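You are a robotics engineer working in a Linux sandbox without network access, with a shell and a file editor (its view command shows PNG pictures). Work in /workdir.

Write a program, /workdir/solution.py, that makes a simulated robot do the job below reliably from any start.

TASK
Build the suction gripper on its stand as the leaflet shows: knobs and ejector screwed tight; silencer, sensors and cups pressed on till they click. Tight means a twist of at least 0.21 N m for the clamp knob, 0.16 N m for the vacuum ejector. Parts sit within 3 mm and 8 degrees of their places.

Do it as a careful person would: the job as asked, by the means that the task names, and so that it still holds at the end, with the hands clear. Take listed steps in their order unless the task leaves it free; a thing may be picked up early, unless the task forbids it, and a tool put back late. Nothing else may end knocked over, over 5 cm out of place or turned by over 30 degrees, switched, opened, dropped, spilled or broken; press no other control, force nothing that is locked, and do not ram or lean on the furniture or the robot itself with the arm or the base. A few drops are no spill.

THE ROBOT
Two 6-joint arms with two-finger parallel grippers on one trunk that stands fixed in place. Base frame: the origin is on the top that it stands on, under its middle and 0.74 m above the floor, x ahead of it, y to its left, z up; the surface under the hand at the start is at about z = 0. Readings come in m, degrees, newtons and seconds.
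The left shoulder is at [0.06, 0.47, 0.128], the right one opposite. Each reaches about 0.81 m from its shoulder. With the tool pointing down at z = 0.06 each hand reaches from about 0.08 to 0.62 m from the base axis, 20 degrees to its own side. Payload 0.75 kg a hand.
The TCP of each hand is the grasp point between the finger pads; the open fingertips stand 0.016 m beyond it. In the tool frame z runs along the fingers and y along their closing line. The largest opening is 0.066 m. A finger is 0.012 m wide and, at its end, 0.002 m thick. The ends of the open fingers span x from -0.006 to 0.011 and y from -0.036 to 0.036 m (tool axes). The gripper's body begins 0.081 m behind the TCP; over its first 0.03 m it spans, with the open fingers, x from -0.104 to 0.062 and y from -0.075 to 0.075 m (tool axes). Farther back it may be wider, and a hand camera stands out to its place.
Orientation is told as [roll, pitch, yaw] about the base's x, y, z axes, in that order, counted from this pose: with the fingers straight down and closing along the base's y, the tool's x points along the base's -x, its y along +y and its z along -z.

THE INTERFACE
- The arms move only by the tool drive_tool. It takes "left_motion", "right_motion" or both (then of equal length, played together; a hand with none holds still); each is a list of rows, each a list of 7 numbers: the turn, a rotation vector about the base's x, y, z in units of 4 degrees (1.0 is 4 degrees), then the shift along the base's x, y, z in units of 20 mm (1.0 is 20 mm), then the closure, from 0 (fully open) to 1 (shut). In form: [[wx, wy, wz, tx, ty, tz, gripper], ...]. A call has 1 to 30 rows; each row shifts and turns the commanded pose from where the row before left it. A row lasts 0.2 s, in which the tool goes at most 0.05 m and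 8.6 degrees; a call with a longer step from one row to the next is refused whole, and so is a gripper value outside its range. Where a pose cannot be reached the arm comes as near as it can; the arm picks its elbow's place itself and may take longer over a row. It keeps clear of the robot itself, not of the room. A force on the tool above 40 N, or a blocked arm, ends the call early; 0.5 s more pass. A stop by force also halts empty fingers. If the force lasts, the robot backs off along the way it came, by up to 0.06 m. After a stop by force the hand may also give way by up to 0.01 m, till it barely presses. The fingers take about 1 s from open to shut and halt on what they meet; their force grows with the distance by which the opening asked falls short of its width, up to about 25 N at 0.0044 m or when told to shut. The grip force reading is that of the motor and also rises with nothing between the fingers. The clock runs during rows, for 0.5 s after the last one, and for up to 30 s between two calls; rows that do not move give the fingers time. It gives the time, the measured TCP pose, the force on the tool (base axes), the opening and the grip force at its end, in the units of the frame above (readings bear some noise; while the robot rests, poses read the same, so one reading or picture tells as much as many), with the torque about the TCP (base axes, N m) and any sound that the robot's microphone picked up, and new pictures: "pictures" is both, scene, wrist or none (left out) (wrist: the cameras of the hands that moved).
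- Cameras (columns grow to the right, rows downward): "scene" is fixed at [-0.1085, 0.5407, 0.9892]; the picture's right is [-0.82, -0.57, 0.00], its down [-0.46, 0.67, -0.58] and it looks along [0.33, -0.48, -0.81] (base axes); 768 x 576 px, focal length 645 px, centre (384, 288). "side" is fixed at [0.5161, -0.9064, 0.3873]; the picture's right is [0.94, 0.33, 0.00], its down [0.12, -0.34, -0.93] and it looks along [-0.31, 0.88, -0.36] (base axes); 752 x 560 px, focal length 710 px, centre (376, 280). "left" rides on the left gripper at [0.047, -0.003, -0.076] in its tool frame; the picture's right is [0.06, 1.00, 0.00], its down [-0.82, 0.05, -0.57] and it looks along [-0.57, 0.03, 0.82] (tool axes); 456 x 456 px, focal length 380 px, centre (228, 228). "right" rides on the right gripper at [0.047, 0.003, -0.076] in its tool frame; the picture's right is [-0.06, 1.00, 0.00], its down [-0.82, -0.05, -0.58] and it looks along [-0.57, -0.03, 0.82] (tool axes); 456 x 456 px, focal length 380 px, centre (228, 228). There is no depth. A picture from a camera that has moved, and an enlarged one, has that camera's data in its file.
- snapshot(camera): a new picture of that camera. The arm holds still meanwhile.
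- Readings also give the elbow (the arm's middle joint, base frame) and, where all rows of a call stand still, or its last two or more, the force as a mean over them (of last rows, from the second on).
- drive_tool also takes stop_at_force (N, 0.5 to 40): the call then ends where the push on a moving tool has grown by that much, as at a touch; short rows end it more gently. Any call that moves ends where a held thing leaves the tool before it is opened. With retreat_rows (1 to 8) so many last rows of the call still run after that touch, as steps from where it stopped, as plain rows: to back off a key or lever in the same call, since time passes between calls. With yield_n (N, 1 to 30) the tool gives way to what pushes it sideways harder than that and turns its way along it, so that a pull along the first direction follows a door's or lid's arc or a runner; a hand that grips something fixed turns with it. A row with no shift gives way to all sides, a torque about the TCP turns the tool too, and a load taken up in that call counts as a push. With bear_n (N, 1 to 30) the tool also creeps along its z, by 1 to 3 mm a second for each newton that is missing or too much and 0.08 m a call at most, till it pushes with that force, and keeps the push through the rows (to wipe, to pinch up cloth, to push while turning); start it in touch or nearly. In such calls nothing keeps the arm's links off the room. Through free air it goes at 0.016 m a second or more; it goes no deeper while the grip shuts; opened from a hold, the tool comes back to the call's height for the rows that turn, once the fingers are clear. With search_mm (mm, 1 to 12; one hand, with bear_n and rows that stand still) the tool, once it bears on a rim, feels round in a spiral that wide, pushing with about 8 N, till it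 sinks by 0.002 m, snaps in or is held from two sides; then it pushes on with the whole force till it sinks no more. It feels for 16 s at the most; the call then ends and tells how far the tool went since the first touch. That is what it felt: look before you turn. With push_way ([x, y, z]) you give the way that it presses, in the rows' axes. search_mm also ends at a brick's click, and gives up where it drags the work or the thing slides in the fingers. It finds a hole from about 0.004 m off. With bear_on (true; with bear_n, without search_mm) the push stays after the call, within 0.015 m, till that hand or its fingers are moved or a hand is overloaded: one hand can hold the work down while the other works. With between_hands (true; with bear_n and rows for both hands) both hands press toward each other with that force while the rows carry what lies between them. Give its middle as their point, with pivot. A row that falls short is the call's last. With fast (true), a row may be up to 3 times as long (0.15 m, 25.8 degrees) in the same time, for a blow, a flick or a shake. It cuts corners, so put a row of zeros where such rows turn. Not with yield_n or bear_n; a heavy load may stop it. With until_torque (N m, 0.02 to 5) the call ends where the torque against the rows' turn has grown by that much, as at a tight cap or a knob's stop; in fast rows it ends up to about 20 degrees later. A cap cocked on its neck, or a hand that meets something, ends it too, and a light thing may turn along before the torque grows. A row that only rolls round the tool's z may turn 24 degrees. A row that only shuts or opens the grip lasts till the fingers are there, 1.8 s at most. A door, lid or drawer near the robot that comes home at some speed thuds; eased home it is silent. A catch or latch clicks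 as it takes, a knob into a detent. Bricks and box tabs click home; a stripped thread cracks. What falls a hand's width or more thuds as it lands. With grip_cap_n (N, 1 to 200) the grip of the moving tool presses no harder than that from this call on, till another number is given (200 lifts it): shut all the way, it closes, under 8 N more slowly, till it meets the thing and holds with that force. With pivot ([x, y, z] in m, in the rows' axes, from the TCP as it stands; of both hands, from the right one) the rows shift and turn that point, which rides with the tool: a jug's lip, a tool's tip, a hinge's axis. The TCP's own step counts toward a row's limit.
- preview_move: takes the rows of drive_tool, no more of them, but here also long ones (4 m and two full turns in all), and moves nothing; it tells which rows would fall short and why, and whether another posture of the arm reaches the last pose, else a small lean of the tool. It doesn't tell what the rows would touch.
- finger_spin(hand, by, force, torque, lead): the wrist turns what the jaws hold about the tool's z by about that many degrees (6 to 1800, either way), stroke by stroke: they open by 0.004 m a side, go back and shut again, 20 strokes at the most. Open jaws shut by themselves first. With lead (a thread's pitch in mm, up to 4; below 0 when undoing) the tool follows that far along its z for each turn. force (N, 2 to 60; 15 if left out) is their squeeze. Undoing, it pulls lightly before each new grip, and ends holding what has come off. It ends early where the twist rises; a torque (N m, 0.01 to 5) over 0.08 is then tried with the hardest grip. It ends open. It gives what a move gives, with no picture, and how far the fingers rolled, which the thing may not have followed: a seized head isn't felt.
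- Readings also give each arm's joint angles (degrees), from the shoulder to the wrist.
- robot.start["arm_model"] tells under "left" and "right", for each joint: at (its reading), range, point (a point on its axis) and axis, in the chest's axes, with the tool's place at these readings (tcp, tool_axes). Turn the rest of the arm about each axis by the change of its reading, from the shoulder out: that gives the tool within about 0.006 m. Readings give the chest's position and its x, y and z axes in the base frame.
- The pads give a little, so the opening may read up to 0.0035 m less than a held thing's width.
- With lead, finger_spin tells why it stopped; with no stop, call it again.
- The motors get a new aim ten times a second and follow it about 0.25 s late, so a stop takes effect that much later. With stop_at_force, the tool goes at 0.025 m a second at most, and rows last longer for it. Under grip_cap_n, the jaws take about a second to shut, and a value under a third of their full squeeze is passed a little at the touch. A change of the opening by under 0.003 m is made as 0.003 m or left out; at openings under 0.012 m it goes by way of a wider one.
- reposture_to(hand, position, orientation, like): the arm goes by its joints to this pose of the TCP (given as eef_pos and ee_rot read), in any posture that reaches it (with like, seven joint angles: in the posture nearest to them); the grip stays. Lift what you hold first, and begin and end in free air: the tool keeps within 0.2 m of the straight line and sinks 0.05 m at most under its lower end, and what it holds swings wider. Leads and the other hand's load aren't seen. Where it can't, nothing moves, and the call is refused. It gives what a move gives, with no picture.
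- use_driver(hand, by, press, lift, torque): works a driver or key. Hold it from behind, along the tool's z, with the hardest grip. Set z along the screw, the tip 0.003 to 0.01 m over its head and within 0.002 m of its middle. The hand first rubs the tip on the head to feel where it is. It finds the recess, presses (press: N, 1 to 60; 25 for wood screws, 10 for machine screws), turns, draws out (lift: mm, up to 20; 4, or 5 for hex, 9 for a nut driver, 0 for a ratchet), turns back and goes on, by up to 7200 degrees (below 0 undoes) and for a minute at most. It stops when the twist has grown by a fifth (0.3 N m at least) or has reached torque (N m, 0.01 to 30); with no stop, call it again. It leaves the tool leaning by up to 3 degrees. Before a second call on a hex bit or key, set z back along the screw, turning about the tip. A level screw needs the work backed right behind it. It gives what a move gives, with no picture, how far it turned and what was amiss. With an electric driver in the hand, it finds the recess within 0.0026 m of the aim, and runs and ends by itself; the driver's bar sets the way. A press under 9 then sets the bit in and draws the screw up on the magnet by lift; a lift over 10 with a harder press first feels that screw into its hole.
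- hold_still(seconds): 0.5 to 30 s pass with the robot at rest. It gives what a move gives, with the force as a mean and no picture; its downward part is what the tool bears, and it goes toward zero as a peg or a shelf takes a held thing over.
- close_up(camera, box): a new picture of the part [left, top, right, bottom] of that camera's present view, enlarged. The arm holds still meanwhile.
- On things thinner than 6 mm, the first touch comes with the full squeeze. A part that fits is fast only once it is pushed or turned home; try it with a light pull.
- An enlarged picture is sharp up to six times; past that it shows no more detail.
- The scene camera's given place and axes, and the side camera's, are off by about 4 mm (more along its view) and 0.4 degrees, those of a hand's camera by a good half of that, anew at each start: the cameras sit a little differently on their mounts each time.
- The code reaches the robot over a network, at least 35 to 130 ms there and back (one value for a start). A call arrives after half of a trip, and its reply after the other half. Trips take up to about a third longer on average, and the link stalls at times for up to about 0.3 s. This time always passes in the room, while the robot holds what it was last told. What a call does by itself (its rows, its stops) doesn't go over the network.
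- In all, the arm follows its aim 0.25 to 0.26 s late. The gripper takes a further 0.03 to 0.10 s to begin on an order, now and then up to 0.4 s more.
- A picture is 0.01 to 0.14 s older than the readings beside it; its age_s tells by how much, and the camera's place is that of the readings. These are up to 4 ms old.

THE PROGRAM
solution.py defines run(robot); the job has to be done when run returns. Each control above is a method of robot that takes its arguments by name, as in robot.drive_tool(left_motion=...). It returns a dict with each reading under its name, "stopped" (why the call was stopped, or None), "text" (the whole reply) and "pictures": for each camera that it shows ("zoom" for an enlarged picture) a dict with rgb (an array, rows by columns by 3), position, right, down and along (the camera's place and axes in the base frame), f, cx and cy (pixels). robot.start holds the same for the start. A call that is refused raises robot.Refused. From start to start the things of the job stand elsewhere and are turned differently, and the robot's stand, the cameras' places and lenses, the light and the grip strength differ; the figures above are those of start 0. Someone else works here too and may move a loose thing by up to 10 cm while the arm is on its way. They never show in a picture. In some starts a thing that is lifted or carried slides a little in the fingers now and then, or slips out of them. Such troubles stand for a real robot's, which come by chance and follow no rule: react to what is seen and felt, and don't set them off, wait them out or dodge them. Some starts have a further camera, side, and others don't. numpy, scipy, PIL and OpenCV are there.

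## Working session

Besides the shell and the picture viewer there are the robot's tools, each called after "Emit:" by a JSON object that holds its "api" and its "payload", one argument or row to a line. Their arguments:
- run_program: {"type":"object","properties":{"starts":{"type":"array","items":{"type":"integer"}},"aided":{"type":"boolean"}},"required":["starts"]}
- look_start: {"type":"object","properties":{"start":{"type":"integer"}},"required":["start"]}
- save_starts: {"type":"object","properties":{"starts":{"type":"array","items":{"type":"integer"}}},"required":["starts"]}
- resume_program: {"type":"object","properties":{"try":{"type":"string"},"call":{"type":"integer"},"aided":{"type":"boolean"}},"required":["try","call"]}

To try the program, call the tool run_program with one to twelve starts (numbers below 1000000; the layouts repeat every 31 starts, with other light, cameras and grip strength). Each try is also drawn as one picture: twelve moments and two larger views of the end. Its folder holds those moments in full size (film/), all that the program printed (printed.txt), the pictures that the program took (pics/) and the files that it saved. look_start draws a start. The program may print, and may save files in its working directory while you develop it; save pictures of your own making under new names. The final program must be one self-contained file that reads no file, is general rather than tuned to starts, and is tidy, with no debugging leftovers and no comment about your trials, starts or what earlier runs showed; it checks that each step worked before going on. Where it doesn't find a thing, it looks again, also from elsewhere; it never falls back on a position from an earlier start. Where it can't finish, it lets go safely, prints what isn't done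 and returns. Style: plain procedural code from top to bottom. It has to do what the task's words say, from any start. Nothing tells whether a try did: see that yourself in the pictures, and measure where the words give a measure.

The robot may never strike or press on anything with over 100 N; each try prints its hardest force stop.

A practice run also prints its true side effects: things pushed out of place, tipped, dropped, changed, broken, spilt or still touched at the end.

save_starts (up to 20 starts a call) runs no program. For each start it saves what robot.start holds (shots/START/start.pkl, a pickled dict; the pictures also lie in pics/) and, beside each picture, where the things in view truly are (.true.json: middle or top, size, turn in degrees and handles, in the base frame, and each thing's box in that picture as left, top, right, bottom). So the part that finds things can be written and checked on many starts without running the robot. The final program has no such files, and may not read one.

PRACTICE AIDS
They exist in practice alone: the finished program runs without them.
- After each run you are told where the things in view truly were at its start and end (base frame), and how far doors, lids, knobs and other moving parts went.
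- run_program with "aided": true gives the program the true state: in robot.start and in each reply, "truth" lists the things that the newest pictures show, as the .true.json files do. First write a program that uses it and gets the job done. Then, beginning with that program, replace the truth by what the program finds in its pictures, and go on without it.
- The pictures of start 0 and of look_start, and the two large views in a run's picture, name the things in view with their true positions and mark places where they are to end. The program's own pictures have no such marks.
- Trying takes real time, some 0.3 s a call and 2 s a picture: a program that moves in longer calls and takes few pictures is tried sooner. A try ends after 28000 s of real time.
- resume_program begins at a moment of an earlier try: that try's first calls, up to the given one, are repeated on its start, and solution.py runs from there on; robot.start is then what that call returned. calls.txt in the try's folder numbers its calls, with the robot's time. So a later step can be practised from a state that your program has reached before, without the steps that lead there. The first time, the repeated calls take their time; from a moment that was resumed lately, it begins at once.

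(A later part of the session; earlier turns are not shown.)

```bash
cd /workdir; cat dev/exp1.py; cat dev/hook.py; for r in runs/021_*; do echo == $r; grep -E "TRIAL|DROP" $r/notes.txt | cut -c1-220; done
```

```text
def levers_at(side,point):
    q=S["q"][side]+S["offsets"][side]; b=apply(forward(side,q),point)
    return np.array([apply(forward(side,q+1e-6*e),point)-b for e in np.eye(6)])/1e-6
def play(side,poses,**o):
    rows=[r for A,B in zip(poses,poses[1:]) for r in rows_to(A,B,side)]
    while rows:
        now,rows=rows[:30],rows[30:]
        if drive(side,now,**o)["stopped"]: return True
def m_circle(side,F,turns=2,n=12):
    part=S["held"][side]; J=levers_at(side,part["in_hand"][:3,3]); q0=arm_angles(command(S["aim"][side],S["lead"][side]))
    P=[arm_pose(q0)]; ph=np.random.rand()*6.28
    for k in range(turns*n):
        a=ph+2*np.pi*k/n; f=F*min(1,(k+1)/3)*np.array([np.cos(a),np.sin(a),0]); t=J@f/STIFFNESS
        P.append(arm_pose(q0+t+SLACK*np.clip(t/(0.1*DEG+0.3*SLACK),-1,1)*[1,0,0,1,1,1]))
    play(side,P+[P[0]]*2)
def about_tip(side,rotvecs):
    part=S["held"][side]; T0=command(S["aim"][side],S["lead"][side]); Ri=T0[:3,:3]@S["at"][side][:3,:3].T
    c=apply(T0,part["in_hand"][:3,3])
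    play(side,[T0]+[nudged(T0,c,np.r_[0,0,0,Ri@r]) for r in rotvecs]+[T0]*2)
def m_twist(side): about_tip(side,[EZ*9*DEG*np.sin(k*np.pi/4) for k in range(1,24)])
def m_wobble(side): about_tip(side,[3.5*DEG*min(1,k/3)*np.array([np.cos(k*np.pi/5),np.sin(k*np.pi/5),0]) for k in range(1,24)])
def m_peck(side):
    T0=command(S["aim"][side],S["lead"][side]); q=S["q"][side]; P=[T0]
    J=levers_at(side,S["held"][side]["in_hand"][:3,3]); q0=arm_angles(T0)
    up=J@EZ; up=up/STIFFNESS*4+2*SLACK*np.clip(up/0.05,-1,1)*[0,1,1,0,1,0]
    ph=np.random.rand()*6.28
    for k in range(5):
        d=0.001*np.array([np.cos(ph+2.5*k),np.sin(ph+2.5*k),0])
        P+=[shifted(arm_pose(q0+up),d)]*2+[shifted(T0,d)]*3
    play(side,P+[T0])
def m_search(side):
    q = inverse(side, shifted(S["at"][side], -0.004 * EZ))
    told_way = unit(arm_pose(q - S["offsets"][side])[:3, 3] - arm_pose(S["q"][side])[:3, 3])
    drive(side, [row(pose(), pose(), side)] * 2, bear_n=3, search_mm=2, push_way=told_way.tolist())
    S["lead"][side], S["aim"][side] = np.zeros(6), S["q"][side]
MOVES={'c1':lambda s:m_circle(s,1.2),'c3':lambda s:m_circle(s,3),'twist':m_twist,'wobble':m_wobble,'peck':m_peck,'search':m_search}
def trials(step,until):
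    kind=STEPS[step][0]; side=fetch(step); part=S["held"][side]; entry=KINDS[kind]["entry"]
    seat=bring_over(side,step); rim=0.027 if kind=='spring' else entry; k=np.random.randint(6); n=0
    while S['reply']['clock']<until:
        n+=1
        seat = sight_seat(view_after(side, line(side, S["at"][side], over_seat(side, seat, entry + 0.006), 0.003)), side, step)
        if tilt_of(part["T"]) > 5 * DEG:
            seat = bring_over(side, step); continue
        a=np.random.rand()*6.28; r=(0 if n%4==1 else np.random.uniform(.4,1.2) if kind!='cup' else np.random.uniform(.8,2))*MM
        aim=shifted(seat,r*np.array([np.cos(a),np.sin(a),0]))
        line_up(side,aim); asked=rim-0.0045
        if kind=='spring': straight(side,over_seat(side,aim,0.031),0.003)
        straight(side,over_seat(side,aim,asked),0.003)
        def state():
            x=unit(S["at"][side][:3,1]*[1,1,0]); d=part["T"][:3,3]-seat[:3,3]
            return np.array([d@np.cross(x,EZ),d@x,d[2]])*1000
        s0=state(); f0=bearing(side); name='-'; s1=s0; before=part["in_hand"].copy()
        if rim-0.0027<s0[2]*MM<rim+0.003:
            name=list(MOVES)[k%6]; k+=1
            MOVES[name](side); s1=state()
        f1=bearing(side)
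        sight_seat(snap(side),side,step); s2=state()
        note('TRIAL',kind,name,s0,round(f0,1),s1,round(f1,1),s2,round(float(rotvec(inv(before)@part["in_hand"])@before[1,:3]/DEG),1),'snaps',S['snaps'])
        if S['snaps']: break
        follow(side, way_up(side, entry + 0.008 - min(asked,s1[2]*MM)))
    return side
def spring_drop(step,side):
    part=S["held"][side]; entry=KINDS['spring']["entry"]; seat=bring_over(side,step)
    for n in range(6):
        seat = sight_seat(view_after(side, line(side, S["at"][side], over_seat(side, seat, entry + 0.006), 0.003)), side, step)
        line_up(side,seat); straight(side,over_seat(side,seat,0.031),0.003); straight(side,over_seat(side,shifted(seat,0.001*EY),0.0275),0.003)
        if off_seat(part,seat)[1]<0.031: break
        follow(side, way_up(side, 0.014))
    note('DROP at',apply(inv(seat),part["T"][:3,3])*1000)
    grip(side,0.0185); S["held"][side]=None; part["seated"]=True; S["built"][step]=part
    v=snap(side); note('DROP loose',measure(v,step),off_seat(part,seat))
    T0=command(S["aim"][side],S["lead"][side])
    play(side,[T0]+[shifted(T0,T0[:3,1]*0.0035*np.sin(k*np.pi/3)) for k in range(1,19)])
    v=snap(side); note('DROP jiggled',measure(v,step),off_seat(part,seat))
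    v=let_go(side,0.03); note('DROP end',measure(v,step),off_seat(part,seat))
def run(robot):
  try:
    n=int(_os.getcwd().split('start')[-1]); np.random.seed(n)
    begin(robot); first_look(); CAP[:]=[1000,9]
    group=GROUP[n]
    go([0] if group=='sensor' else [0,1]); S["busy"]='right'
    T=S['reply']['clock']; end=max(T+330,720)
    if group=='spring':
        side=trials(9,end-120); spring_drop(9,side); spring_drop(10,fetch(10))
    else: trials(7 if group=='sensor' else 13,end)
    note('END')
  except Exception: note(_tb.format_exc()); checkpoint()
GROUP={62+l:g for g,ls in dict(sensor=(1,2,5,8,11),spring=(7,12,0),cup=(4,10,13,16)).items() for l in ls}

# ---- development hooks (not part of the final program)
import pickle as _pk, os as _os, traceback as _tb
_LOG=open('log.pkl','wb'); _TXT=open('notes.txt','w'); _N=[0]; _call=call
CAP=[2300,9]
def note(*a):
    if a[0] in('TROUBLE','GONE'): CAP[1]-=1
    print('%4d %6.1f'%(_N[0],S['reply']['clock']),*[np.round(x,2).tolist() if isinstance(x,np.ndarray) else round(float(x),3) if isinstance(x,(float,np.floating)) else x for x in a],file=_TXT,flush=True)
def _state(): return dict({k:v for k,v in S.items() if k not in('robot','reply','views')},last={k:v for k,v in S['reply'].items() if k!='pictures'})
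def call(name,**k):
    if S['reply']['clock']>CAP[0] or CAP[1]<0: note('CAPPED'); CAP[:]=[1e9,99]; raise KeyError('cap')
    r=_call(name,**k); _N[0]+=1
    if 'truth' in r and r['truth']: S['truth']=r['truth']
    _pk.dump(('call',_N[0],name,k,{a:b for a,b in r.items() if a!='pictures'},{s:S['at'][s] for s in SIDES},{s:S['lead'][s].copy() for s in SIDES}),_LOG); _LOG.flush()
    if r.get('stopped'): note('STOPPED',name,r['stopped'])
    for key in r:
        if 'sound' in key or 'heard' in key: note('SOUND',name,key,r[key])
    return r
_hv=hand_view
def hand_view(side,picture,masked=True):
    v=_hv(side,picture,masked); v['n']=_N[0]
    _pk.dump(('view',_N[0],{k:v[k] for k in('T','f','c','side','q','tool','arms')},opening(side),np.array(picture['position']),[{a:b for a,b in p.items()} for p in S['parts']],{k:S[k] for k in('stand','tray','leaflet')}),_LOG); _LOG.flush()
    return v
_follow=follow
def follow(side,path,rest=0,**o):
    r=_follow(side,path,rest,**o)
    _pk.dump(('follow',_N[0],side,np.array(path),S['q'][side]+S['offsets'][side],bool(S['held'][side])),_LOG)
    return r
def checkpoint(): _pk.dump((_state(),_N[0]),open('cp_%d.pkl'%_N[0],'wb')); note('checkpoint')
def restore(robot,path):
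    st,n=_pk.load(open(path,'rb')); S.update(st); S['robot']=robot; S['reply']=robot.start if 'left_eef_pos' in robot.start else st['last']; _N[0]=n; S.setdefault("snaps",0)
def told(r):
    import re
    return ' | '.join(l for l in r['text'].split('\n') if not re.match(r'(left_|right_|chest|clock|truth)',l))[:600]
def go(steps):
    import resource
    bad=[]
    for step in steps:
        checkpoint(); note('=== STEP',step,STEPS[step][0],'cpu',time.process_time(),'MB',resource.getrusage(0).ru_maxrss//1024)
        try:
            if not build(step): note('UNSURE',step); bad.append((step,'unsure'))
        except RuntimeError:
            note('FAILED',_tb.format_exc()[-300:]); checkpoint(); bad.append((step,'failed'))
            if step<3 or any(S['held'].values()) or len(bad)>2: break
    for side in SIDES: park(side)
    note('END',bad); print('END',bad,'snaps',S['snaps'])
== runs/021_start62
 121  236.2 TRIAL spring - [0.3, 0.61, 23.73] 2.4 [0.3, 0.61, 23.73] 2.4 [0.08, 0.61, 23.91] 1.3 snaps 0
 132  244.4 TRIAL spring - [-0.27, -0.34, 23.99] 2.1 [-0.27, -0.34, 23.99] 2.1 [-0.3, -0.34, 23.97] -0.1 snaps 0
 143  252.4 TRIAL spring - [0.44, -1.24, 23.44] 2.1 [0.44, -1.24, 23.44] 2.1 [0.43, -1.24, 23.37] 0.0 snaps 0
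 154  260.6 TRIAL spring - [-1.55, 0.56, 22.4] 1.3 [-1.55, 0.56, 22.4] 1.3 [-1.65, 0.56, 22.45] -0.0 snaps 0
 165  269.1 TRIAL spring - [0.03, -0.64, 21.46] 2.0 [0.03, -0.64, 21.46] 2.0 [0.05, -0.64, 21.42] -0.0 snaps 0
 175  276.4 TRIAL spring - [0.07, 0.3, 22.16] 2.1 [0.07, 0.3, 22.16] 2.1 [0.07, 0.3, 22.07] 0.0 snaps 0
 186  285.1 TRIAL spring - [0.55, 0.2, 21.35] 1.6 [0.55, 0.2, 21.35] 1.6 [0.25, 0.2, 21.38] 1.4 snaps 0
 194  290.9 TRIAL spring - [-0.2, 0.72, 20.99] 1.3 [-0.2, 0.72, 20.99] 1.3 [-0.81, 0.72, 21.24] 4.8 snaps 0
 205  298.9 TRIAL spring - [-0.34, 0.01, 23.14] 2.2 [-0.34, 0.01, 23.14] 2.2 [-1.33, 0.02, 23.39] 6.6 snaps 0
 216  307.2 TRIAL spring - [0.22, -0.27, 21.63] 3.2 [0.22, -0.27, 21.63] 3.2 [0.04, -0.26, 21.81] 0.0 snaps 0
 227  315.6 TRIAL spring - [-0.79, -1.07, 20.99] 1.7 [-0.79, -1.07, 20.99] 1.7 [-1.04, -1.07, 21.21] -0.5 snaps 0
 238  323.8 TRIAL spring - [-0.38, 0.7, 22.86] 2.6 [-0.38, 0.7, 22.86] 2.6 [-0.51, 0.7, 22.86] 0.0 snaps 0
 249  332.2 TRIAL spring - [0.12, -0.78, 22.94] 2.7 [0.12, -0.78, 22.94] 2.7 [0.03, -0.78, 22.97] -0.0 snaps 0
 259  339.6 TRIAL spring - [0.53, -0.24, 22.29] 1.6 [0.53, -0.24, 22.29] 1.6 [-0.26, -0.24, 22.44] 5.7 snaps 0
 270  347.9 TRIAL spring - [-0.44, -0.41, 20.38] 2.3 [-0.44, -0.41, 20.38] 2.3 [-0.1, -0.41, 20.21] -0.3 snaps 0
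 281  361.0 TRIAL spring twist [0.91, 0.07, 26.91] 10.0 [-2.94, 1.6, 16.81] 0.8 [-3.04, 1.6, 16.82] 0.2 snaps 0
 292  369.5 TRIAL spring - [-0.05, -0.29, 23.1] 2.6 [-0.05, -0.29, 23.1] 2.6 [0.01, -0.29, 23.03] 0.3 snaps 0
 303  377.7 TRIAL spring - [-1.45, 0.43, 21.09] 2.4 [-1.45, 0.43, 21.09] 2.4 [-1.41, 0.43, 21.0] -0.1 snaps 0
 314  385.3 TRIAL spring - [0.1, -0.36, 24.26] 1.4 [0.1, -0.36, 24.26] 1.4 [0.28, -0.36, 23.98] 0.3 snaps 0
 323  392.3 TRIAL spring - [0.77, -0.92, 20.33] 2.7 [0.77, -0.92, 20.33] 2.7 [0.3, -0.91, 20.6] 3.3 snaps 0
 334  400.3 TRIAL spring - [-0.91, -0.24, 22.39] 2.5 [-0.91, -0.24, 22.39] 2.5 [-0.22, -0.24, 22.88] -7.5 snaps 0
 345  408.1 TRIAL spring - [0.57, -0.38, 23.46] 3.5 [0.57, -0.38, 23.46] 3.5 [-0.05, -0.38, 23.05] 7.0 snaps 0
 356  421.2 TRIAL spring wobble [2.75, -0.91, 27.47] 12.3 [-1.41, -1.31, 11.15] 0.7 [-0.61, -1.31, 11.56] -7.4 snaps 0
 366  434.2 TRIAL spring peck [1.99, 0.63, 25.62] 4.3 [-0.57, -1.5, 17.8] -0.1 [-0.41, -1.5, 18.01] -1.5 snaps 0
 377  442.7 TRIAL spring - [0.6, -0.04, 21.76] 2.8 [0.6, -0.04, 21.76] 2.8 [0.5, -0.04, 21.91] -0.3 snaps 0
 389  469.8 TRIAL spring search [0.36, 1.27, 24.48] 2.1 [2.9, 1.76, 6.76] 5.2 [2.02, 1.76, 6.11] 10.2 snaps 0
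 398  477.5 TRIAL spring - [3.0, 2.51, 31.1] 10.0 [3.0, 2.51, 31.1] 10.0 [3.22, 2.51, 31.05] -2.0 snaps 0
 407  484.7 TRIAL spring - [0.82, 0.13, 22.08] 3.3 [0.82, 0.13, 22.08] 3.3 [0.55, 0.13, 21.81] 0.2 snaps 0
 418  492.7 TRIAL spring - [-0.27, 0.08, 20.54] 2.2 [-0.27, 0.08, 20.54] 2.2 [-0.11, 0.08, 20.35] 0.2 snaps 0
== runs/021_start63
 129  289.8 TRIAL sensor - [-0.52, 1.01, 8.26] 1.4 [-0.52, 1.01, 8.26] 1.4 [-0.54, 1.01, 8.15] 0.0 snaps 0
 139  298.0 TRIAL sensor - [-0.56, 0.06, 7.94] 2.3 [-0.56, 0.06, 7.94] 2.3 [-0.6, 0.06, 7.83] 0.0 snaps 0
 149  306.2 TRIAL sensor - [-0.81, -0.15, 5.88] 1.2 [-0.81, -0.15, 5.88] 1.2 [-0.8, -0.16, 5.77] 0.0 snaps 0
 160  320.5 TRIAL sensor peck [-1.62, 2.55, 11.04] 4.2 [-0.89, 3.5, 11.16] 3.5 [-0.89, 3.5, 11.16] -0.0 snaps 0
 171  332.8 TRIAL sensor search [-1.28, -0.46, 10.16] 4.9 [-0.97, 0.44, 1.22] 4.3 [-1.07, 0.44, 1.23] 0.2 snaps 0
 182  347.4 TRIAL sensor c1 [-1.31, -1.59, 10.69] 4.8 [-0.67, 0.65, 7.34] 1.5 [-1.1, 0.65, 7.38] 0.5 snaps 0
 192  355.8 TRIAL sensor - [-1.16, 0.27, 6.77] 1.2 [-1.16, 0.27, 6.77] 1.2 [-1.17, 0.27, 6.67] 0.0 snaps 0
 202  363.9 TRIAL sensor - [-0.8, 0.76, 8.0] 1.7 [-0.8, 0.76, 8.0] 1.7 [-0.82, 0.76, 7.89] 0.0 snaps 0
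 212  372.2 TRIAL sensor - [-0.95, 0.19, 7.85] 1.9 [-0.95, 0.19, 7.85] 1.9 [-0.99, 0.19, 7.74] 0.0 snaps 0
 223  385.9 TRIAL sensor c3 [-2.84, 0.25, 11.1] 3.1 [-0.42, 2.32, 8.36] 1.0 [-13.51, 2.31, 13.35] 22.7 snaps 0
 234  400.1 TRIAL sensor twist [-1.55, 0.97, 13.43] 10.5 [0.93, -2.93, 1.36] -1.8 [-7.94, -2.92, 2.09] 10.5 snaps 0
 245  413.9 TRIAL sensor wobble [-0.89, -0.3, 11.24] 7.7 [-1.75, -1.41, 1.52] 0.4 [-0.45, -1.41, 2.06] -0.7 snaps 0
 257  424.8 TRIAL sensor - [1.0, -1.07, 6.39] 0.6 [1.0, -1.07, 6.39] 0.6 [0.37, -1.07, 6.52] 0.5 snaps 0
 265  435.9 TRIAL sensor peck [0.54, 0.32, 10.09] 0.2 [-0.69, 1.98, 18.48] 1.7 [-0.7, 1.98, 18.65] 0.0 snaps 0
 272  441.3 TRIAL sensor - [-1.19, -1.12, 6.82] 0.1 [-1.19, -1.12, 6.82] 0.1 [-1.18, -1.12, 7.01] -0.0 snaps 0
 281  448.3 TRIAL sensor - [-0.46, 0.67, 6.76] 1.5 [-0.46, 0.67, 6.76] 1.5 [-0.4, 0.67, 6.99] -0.1 snaps 0
 291  456.3 TRIAL sensor - [-0.63, 0.65, 6.43] 2.1 [-0.63, 0.65, 6.43] 2.1 [-0.66, 0.65, 6.58] 0.0 snaps 0
 302  469.5 TRIAL sensor search [1.06, 2.2, 11.99] 2.7 [1.42, 1.2, -11.0] 3.7 [2.19, 1.19, -10.6] -0.6 snaps 0
 311  481.8 TRIAL sensor c1 [-0.84, -2.0, 9.44] -0.2 [-3.52, -1.52, 8.54] -0.3 [-3.53, -1.52, 8.7] 0.0 snaps 0
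 321  489.6 TRIAL sensor - [0.56, 0.99, 6.59] 1.3 [0.56, 0.99, 6.59] 1.3 [0.39, 0.99, 6.66] 0.0 snaps 0
 332  503.8 TRIAL sensor c3 [1.1, 3.32, 12.38] 1.8 [2.21, 1.26, 7.26] -0.3 [2.07, 1.26, 7.31] 0.1 snaps 0
 342  516.2 TRIAL sensor twist [-1.2, 0.05, 8.49] -1.0 [-3.15, 0.17, 13.67] -0.9 [-3.5, 0.18, 13.07] 0.4 snaps 0
 350  522.6 TRIAL sensor - [0.21, 1.19, 8.04] 1.2 [0.21, 1.19, 8.04] 1.2 [-0.11, 1.19, 7.28] 0.2 snaps 0
 361  536.3 TRIAL sensor wobble [0.77, 1.78, 11.0] 1.7 [-1.69, 0.39, -1.45] -1.2 [-1.19, 0.4, -0.34] -0.6 snaps 0
 372  551.5 TRIAL sensor peck [1.11, 0.73, 8.51] 1.0 [-1.29, -1.08, 5.27] -1.0 [-0.86, -1.08, 5.81] -0.4 snaps 0
 383  578.4 TRIAL sensor search [-1.17, 1.12, 8.86] -0.2 [-7.04, 0.59, -15.39] 4.6 [-14.42, 0.55, -14.53] 9.9 snaps 0
 393  587.4 TRIAL sensor - [1.08, -1.37, 6.57] 1.6 [1.08, -1.37, 6.57] 1.6 [1.0, -1.37, 6.25] 0.1 snaps 0
 404  600.8 TRIAL sensor c1 [-0.08, 0.06, 8.87] 1.6 [-2.23, -1.11, 7.53] -1.5 [-2.23, -1.11, 7.82] 0.0 snaps 0
 414  609.0 TRIAL sensor - [-0.02, 0.29, 6.77] 2.2 [-0.02, 0.29, 6.77] 2.2 [-0.15, 0.29, 6.65] -0.0 snaps 0
 425  622.7 TRIAL sensor c3 [-0.81, 1.38, 9.19] 0.9 [-3.46, 0.03, 4.95] -1.4 [-3.38, 0.03, 4.43] -0.1 snaps 0
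 433  633.8 TRIAL sensor twist [2.3, 0.71, 9.1] 0.2 [1.29, -0.68, 13.94] -1.9 [1.42, -0.68, 13.58] -0.2 snaps 0
 443  646.2 TRIAL sensor wobble [-0.41, -0.37, 8.39] -0.5 [-1.54, -0.44, -0.89] -0.5 [-1.57, -0.44, -0.92] -0.0 snaps 0
 454  659.9 TRIAL sensor peck [1.45, 2.31, 11.09] 1.9 [0.34, 1.78, 6.33] 0.8 [0.38, 1.78, 6.11] -0.1 snaps 0
 464  686.1 TRIAL sensor search [-0.57, 0.57, 8.76] 0.2 [-7.74, 0.93, -17.12] 4.6 [-6.97, 0.93, -17.02] -0.3 snaps 0
< truncated lines 201-301 >
...0.48, -0.5, 5.81] 1.3 [0.48, -0.5, 5.81] 1.3 [-10.15, -0.5, 7.44] 12.4 snaps 0
 630  705.7 TRIAL sensor - [0.74, 1.04, 3.35] 1.4 [0.74, 1.04, 3.35] 1.4 [0.43, 1.04, 3.43] 0.9 snaps 0
 640  713.0 TRIAL sensor - [-1.08, 0.16, 6.59] 2.1 [-1.08, 0.16, 6.59] 2.1 [-1.08, 0.16, 6.59] 0.0 snaps 0
 649  724.6 TRIAL sensor c3 [-0.64, -1.17, 9.71] 2.1 [-0.1, 0.73, 5.98] -0.4 [1.43, 0.73, 6.37] -1.2 snaps 0
== runs/021_start69
 188  403.5 TRIAL spring wobble [0.31, -0.35, 24.56] 2.9 [-0.04, 0.02, 13.25] 0.8 [-0.15, 0.02, 13.22] 0.6 snaps 0
 197  411.2 TRIAL spring - [-1.47, -0.56, 20.29] 1.2 [-1.47, -0.56, 20.29] 1.2 [-1.37, -0.56, 20.09] -0.0 snaps 0
 206  418.2 TRIAL spring - [-0.71, -0.46, 21.68] 2.9 [-0.71, -0.46, 21.68] 2.9 [-0.85, -0.46, 21.76] 1.0 snaps 0
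 217  426.7 TRIAL spring - [-1.03, -0.57, 22.15] 2.0 [-1.03, -0.57, 22.15] 2.0 [-1.11, -0.57, 22.0] 0.6 snaps 0
 227  439.3 TRIAL spring peck [-0.26, -0.37, 28.5] 6.0 [-1.01, -0.29, 23.76] -0.1 [-1.48, -0.29, 23.83] 2.0 snaps 0
 238  447.7 TRIAL spring - [-0.81, -0.62, 21.44] 3.4 [-0.81, -0.62, 21.44] 3.4 [-0.81, -0.62, 21.35] 0.2 snaps 0
 248  455.1 TRIAL spring - [-1.16, -0.22, 22.02] 2.9 [-1.16, -0.22, 22.02] 2.9 [-1.33, -0.22, 22.06] 0.8 snaps 0
 260  466.5 TRIAL spring search [1.53, -0.84, 27.66] 9.7 [-0.34, -1.06, 19.96] 4.3 [-1.74, -1.05, 20.59] 6.6 snaps 0
 271  475.2 TRIAL spring - [0.69, -1.69, 23.59] 3.0 [0.69, -1.69, 23.59] 3.0 [0.74, -1.69, 23.26] 0.2 snaps 0
 282  483.6 TRIAL spring - [-1.42, -0.19, 21.87] 2.9 [-1.42, -0.19, 21.87] 2.9 [-1.49, -0.19, 21.88] 0.1 snaps 0
 294  498.1 TRIAL spring c1 [-1.48, -0.57, 24.62] 2.5 [-2.49, -0.87, 20.94] 0.2 [-2.44, -0.87, 20.73] 0.7 snaps 0
 305  506.5 TRIAL spring - [-1.45, -0.59, 23.17] 2.3 [-1.45, -0.59, 23.17] 2.3 [-1.77, -0.59, 23.45] 0.6 snaps 0
 316  514.9 TRIAL spring - [-0.09, -1.02, 22.54] 2.4 [-0.09, -1.02, 22.54] 2.4 [-0.2, -1.02, 22.55] 0.2 snaps 0
 326  527.5 TRIAL spring c3 [2.24, -1.77, 28.4] 13.8 [-0.81, -0.29, 19.97] 1.6 [-1.93, -0.29, 20.39] 5.3 snaps 0
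 337  536.2 TRIAL spring - [-0.45, -1.18, 23.38] 2.0 [-0.45, -1.18, 23.38] 2.0 [-0.63, -1.18, 23.46] 0.1 snaps 0
 346  543.2 TRIAL spring - [-1.01, -0.46, 19.64] 2.5 [-1.01, -0.46, 19.64] 2.5 [-1.25, -0.46, 19.61] 0.3 snaps 0
 356  555.7 TRIAL spring twist [1.99, -1.93, 28.24] 12.6 [-0.85, -0.94, 19.19] 1.7 [-1.78, -0.93, 19.81] 2.3 snaps 0
 365  563.1 TRIAL spring - [-0.89, -0.43, 21.51] 2.7 [-0.89, -0.43, 21.51] 2.7 [-0.92, -0.43, 21.48] 0.1 snaps 0
 377  576.7 TRIAL spring wobble [2.4, -2.43, 28.78] 13.4 [0.16, -2.36, 13.97] 1.5 [-0.03, -2.36, 14.1] -0.1 snaps 0
 389  591.9 TRIAL spring peck [1.56, -2.31, 28.07] 13.6 [0.23, -2.37, 21.79] 1.2 [0.14, -2.37, 21.81] 0.3 snaps 0
 401  604.9 TRIAL spring search [0.53, -0.57, 28.87] 13.8 [-1.94, -1.27, 14.77] 4.6 [-2.25, -1.27, 14.94] 1.1 snaps 0
 413  615.6 DROP at [-1.12, 0.53, 28.0]
 416  616.9 DROP loose True (np.float64(0.0022214575790302994), np.float64(0.013663363269465809))
 419  621.4 DROP jiggled True (np.float64(0.0027865363962698577), np.float64(0.0014481073843696513))
 422  624.7 DROP end True (np.float64(0.002797316303476338), np.float64(0.002477974077139969))
 441  655.6 DROP at [-0.82, 1.71, 26.04]
 444  657.0 DROP loose True (np.float64(0.0014262329574465417), np.float64(0.003149944024512061))
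 447  661.4 DROP jiggled True (np.float64(0.0015581401424658767), np.float64(0.0031108629334187232))
 450  664.7 DROP end True (np.float64(0.00022350542470752784), np.float64(0.003688329102505883))
== runs/021_start70
  84  195.2 TRIAL sensor - [0.14, 0.87, 7.6] 0.8 [0.14, 0.87, 7.6] 0.8 [0.24, 0.87, 7.58] -0.1 snaps 0
  95  208.6 TRIAL sensor twist [-0.32, -0.34, 10.51] 5.5 [-3.26, 1.35, -1.13] 2.2 [-0.35, 1.35, -0.39] -1.2 snaps 1
== runs/021_start72
 183  336.8 TRIAL cup c1 [0.1, -0.03, 5.58] 1.1 [-1.64, 1.6, 7.56] -1.9 [-0.53, 1.6, 7.28] -3.6 snaps 0
 192  349.1 TRIAL cup c3 [0.26, 1.42, 6.26] 11.7 [1.67, 3.04, 4.71] 2.1 [1.29, 3.04, 4.84] 0.7 snaps 0
 200  359.9 TRIAL cup twist [0.67, -2.21, 6.41] 3.8 [-1.19, -2.96, 8.0] -1.5 [-1.1, -2.96, 8.02] -0.2 snaps 0
 211  373.4 TRIAL cup wobble [1.6, 1.1, 5.82] 7.8 [2.33, 0.53, 0.76] 1.9 [2.33, 0.53, 0.76] 0.0 snaps 0
 221  381.1 TRIAL cup - [0.24, 0.24, 5.04] 5.3 [0.24, 0.24, 5.04] 5.3 [0.24, 0.24, 5.04] 0.0 snaps 0
 230  387.9 TRIAL cup - [1.52, -0.1, 4.01] 3.4 [1.52, -0.1, 4.01] 3.4 [1.52, -0.1, 4.01] 0.0 snaps 0
 238  398.6 TRIAL cup peck [-0.6, -1.03, 5.63] 4.3 [-1.81, 1.47, 12.18] 2.2 [-1.81, 1.47, 12.18] 0.0 snaps 0
 246  410.4 TRIAL cup search [-0.93, 1.04, 5.6] 2.7 [2.38, -0.35, -1.28] 4.0 [2.38, -0.35, -1.28] 0.0 snaps 0
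 253  415.6 TRIAL cup - [1.23, 0.12, 3.84] 5.9 [1.23, 0.12, 3.84] 5.9 [1.23, 0.12, 3.84] 0.0 snaps 0
 261  421.7 TRIAL cup - [0.66, 0.86, 5.03] 1.7 [0.66, 0.86, 5.03] 1.7 [0.66, 0.86, 5.03] 0.0 snaps 0
 271  430.6 TRIAL cup - [0.9, -0.14, 3.96] 3.2 [0.9, -0.14, 3.96] 3.2 [0.9, -0.14, 3.96] 0.0 snaps 0
 280  442.5 TRIAL cup c1 [-1.18, -0.54, 5.46] 2.4 [-2.86, 0.98, 6.23] -1.5 [-2.86, 0.98, 6.23] 0.0 snaps 0
 287  448.3 TRIAL cup - [0.96, -0.27, 4.09] 5.6 [0.96, -0.27, 4.09] 5.6 [0.96, -0.27, 4.09] 0.0 snaps 0
 295  454.1 TRIAL cup - [0.12, -1.58, 4.57] 2.5 [0.12, -1.58, 4.57] 2.5 [0.12, -1.58, 4.57] 0.0 snaps 0
 304  466.3 TRIAL cup c3 [-1.77, 0.62, 5.32] 1.9 [-1.91, 1.78, 7.8] -1.5 [-1.91, 1.78, 7.8] 0.0 snaps 0
 313  478.6 TRIAL cup twist [-0.64, 0.36, 5.68] 6.3 [0.27, 0.46, 5.53] 1.9 [0.27, 0.46, 5.53] 0.0 snaps 0
 323  491.0 TRIAL cup wobble [0.38, 0.37, 5.42] 2.4 [1.29, 1.0, -0.44] 3.9 [1.29, 1.0, -0.44] 0.0 snaps 0
 333  499.6 TRIAL cup - [1.97, -1.44, 5.2] 1.4 [1.97, -1.44, 5.2] 1.4 [1.97, -1.44, 5.2] 0.0 snaps 0
 340  504.9 TRIAL cup - [2.76, -0.7, 5.14] 2.4 [2.76, -0.7, 5.14] 2.4 [2.76, -0.7, 5.14] 0.0 snaps 0
 348  516.3 TRIAL cup peck [3.11, 0.47, 6.91] 1.8 [2.2, 0.19, 10.88] 0.2 [2.2, 0.19, 10.88] 0.0 snaps 0
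 355  522.0 TRIAL cup - [0.94, -0.63, 3.85] 4.8 [0.94, -0.63, 3.85] 4.8 [0.94, -0.63, 3.85] 0.0 snaps 0
 365  546.9 TRIAL cup search [0.6, -1.31, 7.73] -0.9 [2.98, -1.9, -1.44] 5.1 [2.98, -1.9, -1.44] 0.0 snaps 0
 372  552.7 TRIAL cup - [1.52, 0.89, 2.85] 1.9 [1.52, 0.89, 2.85] 1.9 [1.52, 0.89, 2.85] 0.0 snaps 0
 383  566.9 TRIAL cup c1 [2.06, 0.67, 5.64] 2.5 [2.46, -0.36, 3.36] 0.9 [2.46, -0.36, 3.36] 0.0 snaps 0
 392  579.1 TRIAL cup c3 [0.25, 1.03, 7.23] 0.4 [0.67, -8.23, 4.19] 2.0 [0.67, -8.23, 4.19] 0.0 snaps 0
 402  587.5 TRIAL cup - [-1.88, -0.4, 4.92] 8.6 [-1.88, -0.4, 4.92] 8.6 [-1.88, -0.4, 4.92] 0.0 snaps 0
 409  592.7 TRIAL cup - [-0.76, 0.45, 5.24] 7.5 [-0.76, 0.45, 5.24] 7.5 [-0.76, 0.45, 5.24] 0.0 snaps 0
 416  597.9 TRIAL cup - [-1.17, 0.69, 5.0] 2.8 [-1.17, 0.69, 5.0] 2.8 [-1.17, 0.69, 5.0] 0.0 snaps 0
 425  605.1 TRIAL cup - [1.18, -0.5, 3.14] 4.8 [1.18, -0.5, 3.14] 4.8 [1.18, -0.5, 3.14] 0.0 snaps 0
 433  611.6 TRIAL cup - [0.64, 0.8, 4.32] 3.3 [0.64, 0.8, 4.32] 3.3 [0.64, 0.8, 4.32] 0.0 snaps 0
 440  616.3 TRIAL cup - [-1.24, -0.36, 5.08] 2.4 [-1.24, -0.36, 5.08] 2.4 [-1.24, -0.36, 5.08] 0.0 snaps 0
 450  629.1 TRIAL cup twist [-0.91, -1.71, 5.99] 2.3 [-1.66, -2.28, 5.0] -0.2 [-1.66, -2.28, 5.0] 0.0 snaps 0
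 459  636.3 TRIAL cup - [-0.13, -0.06, 4.29] 2.1 [-0.13, -0.06, 4.29] 2.1 [-0.13, -0.06, 4.29] 0.0 snaps 0
 469  644.4 TRIAL cup - [0.82, -0.61, 1.03] 1.3 [0.82, -0.61, 1.03] 1.3 [0.82, -0.61, 1.03] 0.0 snaps 0
 479  652.6 TRIAL cup - [-0.14, 0.92, 5.07] 0.6 [-0.14, 0.92, 5.07] 0.6 [-0.14, 0.92, 5.07] 0.0 snaps 0
 486  658.0 TRIAL cup - [-0.55, 1.13, 4.85] 3.1 [-0.55, 1.13, 4.85] 3.1 [-0.55, 1.13, 4.85] 0.0 snaps 0
 495  665.6 TRIAL cup - [0.42, -0.07, 3.86] 2.6 [0.42, -0.07, 3.86] 2.6 [0.42, -0.07, 3.86] 0.0 snaps 0
 505  673.5 TRIAL cup - [0.95, -1.25, 4.73] 1.3 [0.95, -1.25, 4.73] 1.3 [0.95, -1.25, 4.73] 0.0 snaps 0
 512  678.8 TRIAL cup - [0.58, -1.15, 5.13] 0.7 [0.58, -1.15, 5.13] 0.7 [0.58, -1.15, 5.13] 0.0 snaps 0
 519  684.2 TRIAL cup - [-2.85, -0.02, 5.04] 1.7 [-2.85, -0.02, 5.04] 1.7 [-2.85, -0.02, 5.04] 0.0 snaps 0
 527  690.6 TRIAL cup - [0.96, 0.67, 3.78] 1.2 [0.96, 0.67, 3.78] 1.2 [0.96, 0.67, 3.78] 0.0 snaps 0
 535  696.4 TRIAL cup - [-1.84, -1.69, 5.08] 1.9 [-1.84, -1.69, 5.08] 1.9 [-1.84, -1.69, 5.08] 0.0 snaps 0
 543  703.1 TRIAL cup - [1.09, -1.1, 4.23] 1.7 [1.09, -1.1, 4.23] 1.7 [1.09, -1.1, 4.23] 0.0 snaps 0
 553  715.4 TRIAL cup wobble [2.11, 1.38, 6.62] 1.7 [1.77, -0.83, -1.39] 3.9 [1.77, -0.83, -1.39] 0.0 snaps 0
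 563  723.9 TRIAL cup - [0.97, 0.69, 4.01] 2.4 [0.97, 0.69, 4.01] 2.4 [0.97, 0.69, 4.01] 0.0 snaps 0
== runs/021_start73
 125  274.7 TRIAL sensor twist [0.13, 0.06, 10.06] 7.0 [-0.85, 0.43, 1.55] 5.7 [-0.37, 0.43, 1.63] -0.6 snaps 0
 136  287.6 TRIAL sensor wobble [-0.53, -0.93, 9.83] 2.7 [-1.27, 0.23, 1.37] 1.7 [-0.89, 0.23, 1.4] -0.5 snaps 0
 146  295.8 TRIAL sensor - [-0.67, -0.04, 6.81] 2.4 [-0.67, -0.04, 6.81] 2.4 [-0.65, -0.04, 6.83] -0.0 snaps 0
 156  302.7 TRIAL sensor - [0.5, -0.27, 8.27] 2.3 [0.5, -0.27, 8.27] 2.3 [0.59, -0.27, 8.1] -0.0 snaps 0
 166  314.6 TRIAL sensor peck [-0.3, -0.01, 9.26] 0.9 [-2.01, -2.05, 10.97] 5.0 [-1.89, -2.05, 10.96] -0.0 snaps 0
 176  340.1 TRIAL sensor search [-0.51, 0.04, 9.95] 7.5 [-0.23, -1.05, 1.04] 4.6 [1.17, -1.05, 1.26] -1.7 snaps 0
 187  353.5 TRIAL sensor c1 [0.21, 0.0, 8.46] 0.6 [0.68, 0.23, 7.73] -0.4 [0.55, 0.23, 7.66] 0.2 snaps 0
 196  360.4 TRIAL sensor - [-0.1, -0.9, 7.01] 1.7 [-0.1, -0.9, 7.01] 1.7 [-0.04, -0.9, 7.03] -0.1 snaps 0
 206  367.5 TRIAL sensor - [0.03, -0.26, 6.68] 0.9 [0.03, -0.26, 6.68] 0.9 [0.07, -0.25, 7.1] 0.0 snaps 0
 217  380.3 TRIAL sensor c3 [0.82, -0.81, 11.63] 1.5 [0.28, -0.91, 10.69] -1.1 [0.79, -0.91, 10.85] -0.6 snaps 0
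 228  393.2 TRIAL sensor twist [0.16, 0.24, 10.05] 6.8 [-2.35, 0.06, 0.33] 3.9 [-0.35, 0.06, 0.64] -1.3 snaps 1
== runs/021_start74
 123  222.5 TRIAL spring - [0.6, 0.2, 19.33] 1.7 [0.6, 0.2, 19.33] 1.7 [0.61, 0.2, 19.32] -0.0 snaps 0
 131  229.2 TRIAL spring - [0.5, 0.33, 22.49] 2.1 [0.5, 0.33, 22.49] 2.1 [0.56, 0.33, 22.43] -0.2 snaps 0
 140  236.6 TRIAL spring - [-0.1, 1.47, 23.06] 0.8 [-0.1, 1.47, 23.06] 0.8 [-0.06, 1.47, 22.76] 0.0 snaps 0
 151  245.8 TRIAL spring - [0.96, 0.98, 23.07] 2.7 [0.96, 0.98, 23.07] 2.7 [0.98, 0.98, 23.08] -0.0 snaps 0
 161  258.2 TRIAL spring wobble [0.03, 1.86, 27.17] 4.9 [1.73, 1.51, 19.37] 1.1 [1.81, 1.51, 19.21] -0.0 snaps 0
 172  267.4 TRIAL spring - [0.49, 2.6, 21.93] 2.4 [0.49, 2.6, 21.93] 2.4 [0.49, 2.6, 21.8] 0.0 snaps 0
 183  275.8 TRIAL spring - [1.72, 2.95, 21.67] 3.2 [1.72, 2.95, 21.67] 3.2 [1.64, 2.95, 21.46] 0.6 snaps 0
 195  290.7 TRIAL spring peck [0.07, 2.73, 28.39] 1.6 [0.95, 3.26, 27.32] 4.7 [1.03, 3.25, 27.63] -0.1 snaps 0
 206  300.5 TRIAL spring - [-4.1, 2.34, 36.6] 17.0 [-4.1, 2.34, 36.6] 17.0 [-4.1, 2.34, 36.7] -0.1 snaps 0
 215  313.1 TRIAL spring search [0.79, 3.16, 28.77] 2.6 [-0.45, 5.66, 2.42] 3.5 [-0.4, 5.68, 1.87] -0.0 snaps 0
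 224  321.7 TRIAL spring - [-1.46, 1.22, 35.33] 14.2 [-1.46, 1.22, 35.33] 14.2 [-1.45, 1.21, 35.6] -0.2 snaps 0
 235  330.8 TRIAL spring - [-3.94, 1.45, 36.33] 14.5 [-3.94, 1.45, 36.33] 14.5 [-3.94, 1.45, 36.31] -0.0 snaps 0
 243  337.2 TRIAL spring - [-3.35, 1.13, 36.17] 13.4 [-3.35, 1.13, 36.17] 13.4 [-3.32, 1.13, 36.19] -0.1 snaps 0
 254  345.6 TRIAL spring - [-3.45, 0.43, 36.18] 16.1 [-3.45, 0.43, 36.18] 16.1 [-3.28, 0.43, 36.43] -0.2 snaps 0
 265  354.0 TRIAL spring - [-3.99, 2.51, 36.2] 15.0 [-3.99, 2.51, 36.2] 15.0 [-4.0, 2.51, 36.23] -0.0 snaps 0
 276  362.9 TRIAL spring - [-4.42, 2.87, 36.34] 15.2 [-4.42, 2.87, 36.34] 15.2 [-4.33, 2.87, 36.36] -0.2 snaps 0
 288  376.9 TRIAL spring c1 [-2.79, 0.07, 25.98] 3.0 [-0.74, -2.15, 20.88] 0.3 [-0.74, -2.15, 20.73] 0.0 snaps 0
 298  389.5 TRIAL spring c3 [-1.55, 0.17, 25.15] 6.3 [-1.67, -3.3, 18.87] -1.5 [-1.59, -3.3, 18.67] -0.1 snaps 0
 309  402.8 TRIAL spring twist [-0.39, 0.38, 29.29] 1.8 [1.13, -3.01, 23.57] -2.5 [1.12, -3.01, 23.69] -0.0 snaps 0
 318  409.6 TRIAL spring - [-1.6, 0.06, 22.47] 3.0 [-1.6, 0.06, 22.47] 3.0 [-1.61, 0.06, 22.47] -0.0 snaps 0
 330  423.8 TRIAL spring wobble [-0.74, 0.37, 26.33] 2.2 [-2.72, -1.47, 18.5] 2.9 [-2.68, -1.47, 18.11] 0.1 snaps 0
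 341  433.1 TRIAL spring - [0.33, -0.41, 22.32] 1.6 [0.33, -0.41, 22.32] 1.6 [0.3, -0.41, 22.61] 0.1 snaps 0
 350  439.6 TRIAL spring - [-0.29, -0.9, 19.32] 1.4 [-0.29, -0.9, 19.32] 1.4 [-0.33, -0.9, 19.59] 0.0 snaps 0
 362  454.0 TRIAL spring peck [-0.23, -0.52, 24.89] 2.0 [-1.07, 0.58, 28.53] 2.8 [-1.05, 0.58, 28.72] -0.0 snaps 0
 371  460.4 TRIAL spring - [-0.68, -1.18, 22.66] -0.2 [-0.68, -1.18, 22.66] -0.2 [-0.62, -1.18, 22.47] -0.1 snaps 0
 380  467.9 TRIAL spring - [-0.84, -2.12, 22.95] 2.6 [-0.84, -2.12, 22.95] 2.6 [-0.83, -2.12, 22.91] 0.0 snaps 0
 388  473.9 TRIAL spring - [-1.64, -1.22, 22.56] 2.0 [-1.64, -1.22, 22.56] 2.0 [-1.65, -1.22, 22.56] 0.1 snaps 0
 396  479.9 TRIAL spring - [-0.61, -0.62, 21.47] 0.7 [-0.61, -0.62, 21.47] 0.7 [-0.78, -0.62, 21.72] 0.1 snaps 0
 408  492.6 TRIAL spring search [-1.21, 0.22, 25.0] 2.0 [-2.84, -0.69, 1.93] 4.1 [-2.87, -0.69, 2.04] 0.1 snaps 0
 419  502.0 TRIAL spring - [0.54, 0.73, 21.9] 1.5 [0.54, 0.73, 21.9] 1.5 [0.55, 0.73, 21.28] -0.3 snaps 0
 427  507.6 TRIAL spring - [1.73, -0.38, 21.11] 0.5 [1.73, -0.38, 21.11] 0.5 [1.77, -0.38, 21.14] -0.0 snaps 0
 437  515.7 TRIAL spring - [0.15, 1.26, 21.31] 0.2 [0.15, 1.26, 21.31] 0.2 [0.17, 1.26, 21.62] -0.1 snaps 0
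 448  524.8 TRIAL spring - [0.69, -0.38, 24.02] 2.6 [0.69, -0.38, 24.02] 2.6 [0.67, -0.38, 24.18] 0.0 snaps 0
 459  533.2 TRIAL spring - [0.48, -0.35, 23.23] 0.2 [0.48, -0.35, 23.23] 0.2 [0.5, -0.35, 23.38] -0.1 snaps 0
 468  545.0 TRIAL spring c1 [1.25, -0.14, 26.95] 0.9 [1.72, 0.87, 24.18] -0.2 [1.73, 0.87, 24.12] 0.0 snaps 0
 477  552.3 TRIAL spring - [-0.62, 0.44, 23.35] 2.0 [-0.62, 0.44, 23.35] 2.0 [-0.63, 0.44, 23.24] 0.0 snaps 0
 486  559.2 TRIAL spring - [-0.79, -1.89, 23.5] 1.5 [-0.79, -1.89, 23.5] 1.5 [-0.93, -1.89, 23.57] 0.3 snaps 0
 495  570.6 TRIAL spring c3 [-0.69, 0.5, 24.8] 0.6 [0.64, -1.43, 23.66] -2.3 [0.45, -1.43, 24.06] 0.2 snaps 0
 506  580.0 TRIAL spring - [-1.01, 0.16, 22.97] 2.2 [-1.01, 0.16, 22.97] 2.2 [-1.0, 0.16, 21.98] 0.2 snaps 0
 518  594.9 TRIAL spring twist [-1.38, -0.51, 24.55] 2.4 [1.16, -1.86, 17.43] -2.1 [1.06, -1.87, 17.02] -0.0 snaps 0
 527  606.1 TRIAL spring wobble [-0.08, 0.15, 24.82] 0.6 [1.38, 1.92, 20.3] 0.9 [1.38, 1.92, 20.38] 0.0 snaps 0
 539  625.9 DROP at [-0.26, 2.28, 28.86]
 542  627.2 DROP loose True (np.float64(0.001438436826993646), np.float64(-0.0014427686372669862))
 545  631.7 DROP jiggled True (np.float64(0.0001235283304718633), np.float64(-0.00196814092449743))
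 548  635.0 DROP end True (np.float64(0.0010588678244490542), np.float64(-4.314256153940821e-05))
 564  658.3 DROP at [-0.11, 1.16, 26.27]
 567  659.6 DROP loose False (np.float64(0.0005653178033525383), np.float64(0.026574904600695323))
 570  664.1 DROP jiggled False (np.float64(0.0005653178033525383), np.float64(0.026574904600695323))
 573  666.5 DROP end False (np.float64(0.0005653178033525383), np.float64(0.026574904600695323))
== runs/021_start75
== runs/021_start78
```

```bash
cd /workdir; cat > dev/an21.py <<'E'
import glob,re,ast,collections
R=collections.defaultdict(list)
for r in sorted(glob.glob('runs/021_*')):
    for l in open(r+'/notes.txt'):
        if 'TRIAL' not in l: continue
        m=re.match(r'\s*(\d+)\s+(\S+) TRIAL (\w+) (\S+) (\[.*?\]) (\S+) (\[.*?\]) (\S+) (\[.*?\]) (\S+)',l)
        n,t,kind,name,s0,f0,s1,f1,s2,piv=m.groups()
        s0,s1,s2=map(ast.literal_eval,(s0,s1,s2))
        if name!='-': R[kind,name].append((r[-2:],s0[2],float(f0),s2[2],float(f1),float(piv)))
for k in sorted(R):
    rim={'spring':27,'sensor':11,'cup':8}[k[0]]
    print(k,' '.join('%s:%.0f(%.0f)>%.0f%s'%(a,z0,f0,z1,'P%.0f'%p if abs(p)>3 else '') for a,z0,f0,z1,f1,p in R[k] if z0>rim-1.6 or f0>4))
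E
python3 dev/an21.py; for r in 66 78 75; do echo == $r; tail -25 runs/021_start$r/notes.txt | cut -c1-250; done
```

```text
('cup', 'c1') 
('cup', 'c3') 72:6(12)>5 72:7(0)>4
('cup', 'peck') 72:6(4)>12 72:7(2)>11
('cup', 'search') 72:8(-1)>-1
('cup', 'twist') 72:6(4)>8 72:6(6)>6
('cup', 'wobble') 72:6(8)>1 72:7(2)>-1
('sensor', 'c1') 63:11(5)>7 63:9(-0)>9 63:10(2)>7 64:10(1)>13 64:11(1)>11 67:10(2)>4 67:11(0)>5
('sensor', 'c3') 63:11(3)>13P23 63:12(2)>7 64:11(2)>9P9 64:10(11)>3 64:12(1)>8 67:10(7)>5P17 67:10(2)>6P-8 67:10(2)>6 73:12(2)>11
('sensor', 'peck') 63:11(4)>11 63:10(0)>19 63:11(2)>6 64:13(1)>13 67:10(0)>13 67:10(2)>8P-4
('sensor', 'search') 63:10(5)>1 63:12(3)>-11 64:10(0)>1 64:11(6)>1 64:11(1)>-21 73:10(8)>1
('sensor', 'twist') 63:13(10)>2P10 64:10(2)>1 64:11(0)>-5 70:11(6)>-0 73:10(7)>2 73:10(7)>1
('sensor', 'wobble') 63:11(8)>2 63:11(2)>-0 64:10(6)>11 64:10(2)>-1 67:10(6)>1 73:10(3)>1
('spring', 'c1') 74:26(3)>21 74:27(1)>24
('spring', 'c3') 69:28(14)>20P5 74:25(6)>19
('spring', 'peck') 62:26(4)>18 69:28(6)>24 69:28(14)>22 74:28(2)>28
('spring', 'search') 69:28(10)>21P7 69:29(14)>15 74:29(3)>2
('spring', 'twist') 62:27(10)>17 69:28(13)>20 74:29(2)>24
('spring', 'wobble') 62:27(12)>12P-7 69:29(13)>14 74:27(5)>19 74:26(2)>18
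== 66
  11   29.4 Traceback (most recent call last):
  File "solution.py", line 2544, in run
    begin(robot); first_look(); CAP[:]=[1000,9]
                  ~~~~~~~~~~^^
  File "solution.py", line 1528, in first_look
    calibrate_arm(side)
    ~~~~~~~~~~~~~^^^^^^
  File "solution.py", line 1480, in calibrate_arm
    raise RuntimeError("the %s hand's camera does not find the stand" % side)
RuntimeError: the right hand's camera does not find the stand

  11   29.4 checkpoint
== 78
  11   29.4 Traceback (most recent call last):
  File "solution.py", line 2544, in run
    begin(robot); first_look(); CAP[:]=[1000,9]
                  ~~~~~~~~~~^^
  File "solution.py", line 1528, in first_look
    calibrate_arm(side)
    ~~~~~~~~~~~~~^^^^^^
  File "solution.py", line 1480, in calibrate_arm
    raise RuntimeError("the %s hand's camera does not find the stand" % side)
RuntimeError: the right hand's camera does not find the stand

  11   29.4 checkpoint
== 75
  63  189.8 examine cup [68.35, -181.86, 11.06] 0.095 merit 0.741 agree 0.99 moved [-1.65, -1.86, -0.94]
  64  191.8 closer 0.998 [-0.11, -0.01, 0.06] (np.float64(0.5), np.float64(1.0))
  68  195.5 grasp miss [-0.14, -0.42, 0.27] [-0.4, 3.3, 1.0]
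  69  196.8 gripped 21.9 32.7 [0.27, 0.22, -0.29]
  70  198.2 feel cup agree 0.849 shift [-0.11, 0.3, 0.5] turn [0.82, -0.92, -0.82]
  72  202.1 feel cup agree 0.766 shift [0.02, 0.36, 0.1] turn [1.24, 1.05, -1.34]
  72  202.1 Traceback (most recent call last):
  File "solution.py", line 2550, in run
    else: trials(7 if group=='sensor' else 13,end)
          ~~~~~~^^^^^^^^^^^^^^^^^^^^^^^^^^^^^^^^^^
  File "solution.py", line 2503, in trials
    seat=bring_over(side,step); rim=0.027 if kind=='spring' else entry; k=np.random.randint(6); n=0
  File "solution.py", line 2085, in bring_over
    seat = sight_seat(view_from(side, shifted(put[1] @ inv(part["in_hand"]), (entry + 0.025) * EZ)), side, step)
  File "solution.py", line 2057, in sight_seat
    return sight_carrier(views, step)
  File "solution.py", line 2035, in sight_carrier
    (model, T), seat = carrier_of(step), seat_pose(step)
                       ~~~~~~~~~~^^^^^^
  File "solution.py", line 2030, in carrier_of
    return KINDS[S["built"][carrier]["kind"]]["model"], S["built"][carrier]["T"]
                 ~~~~~~~~~~^^^^^^^^^
KeyError: 1

  72  202.1 checkpoint
```

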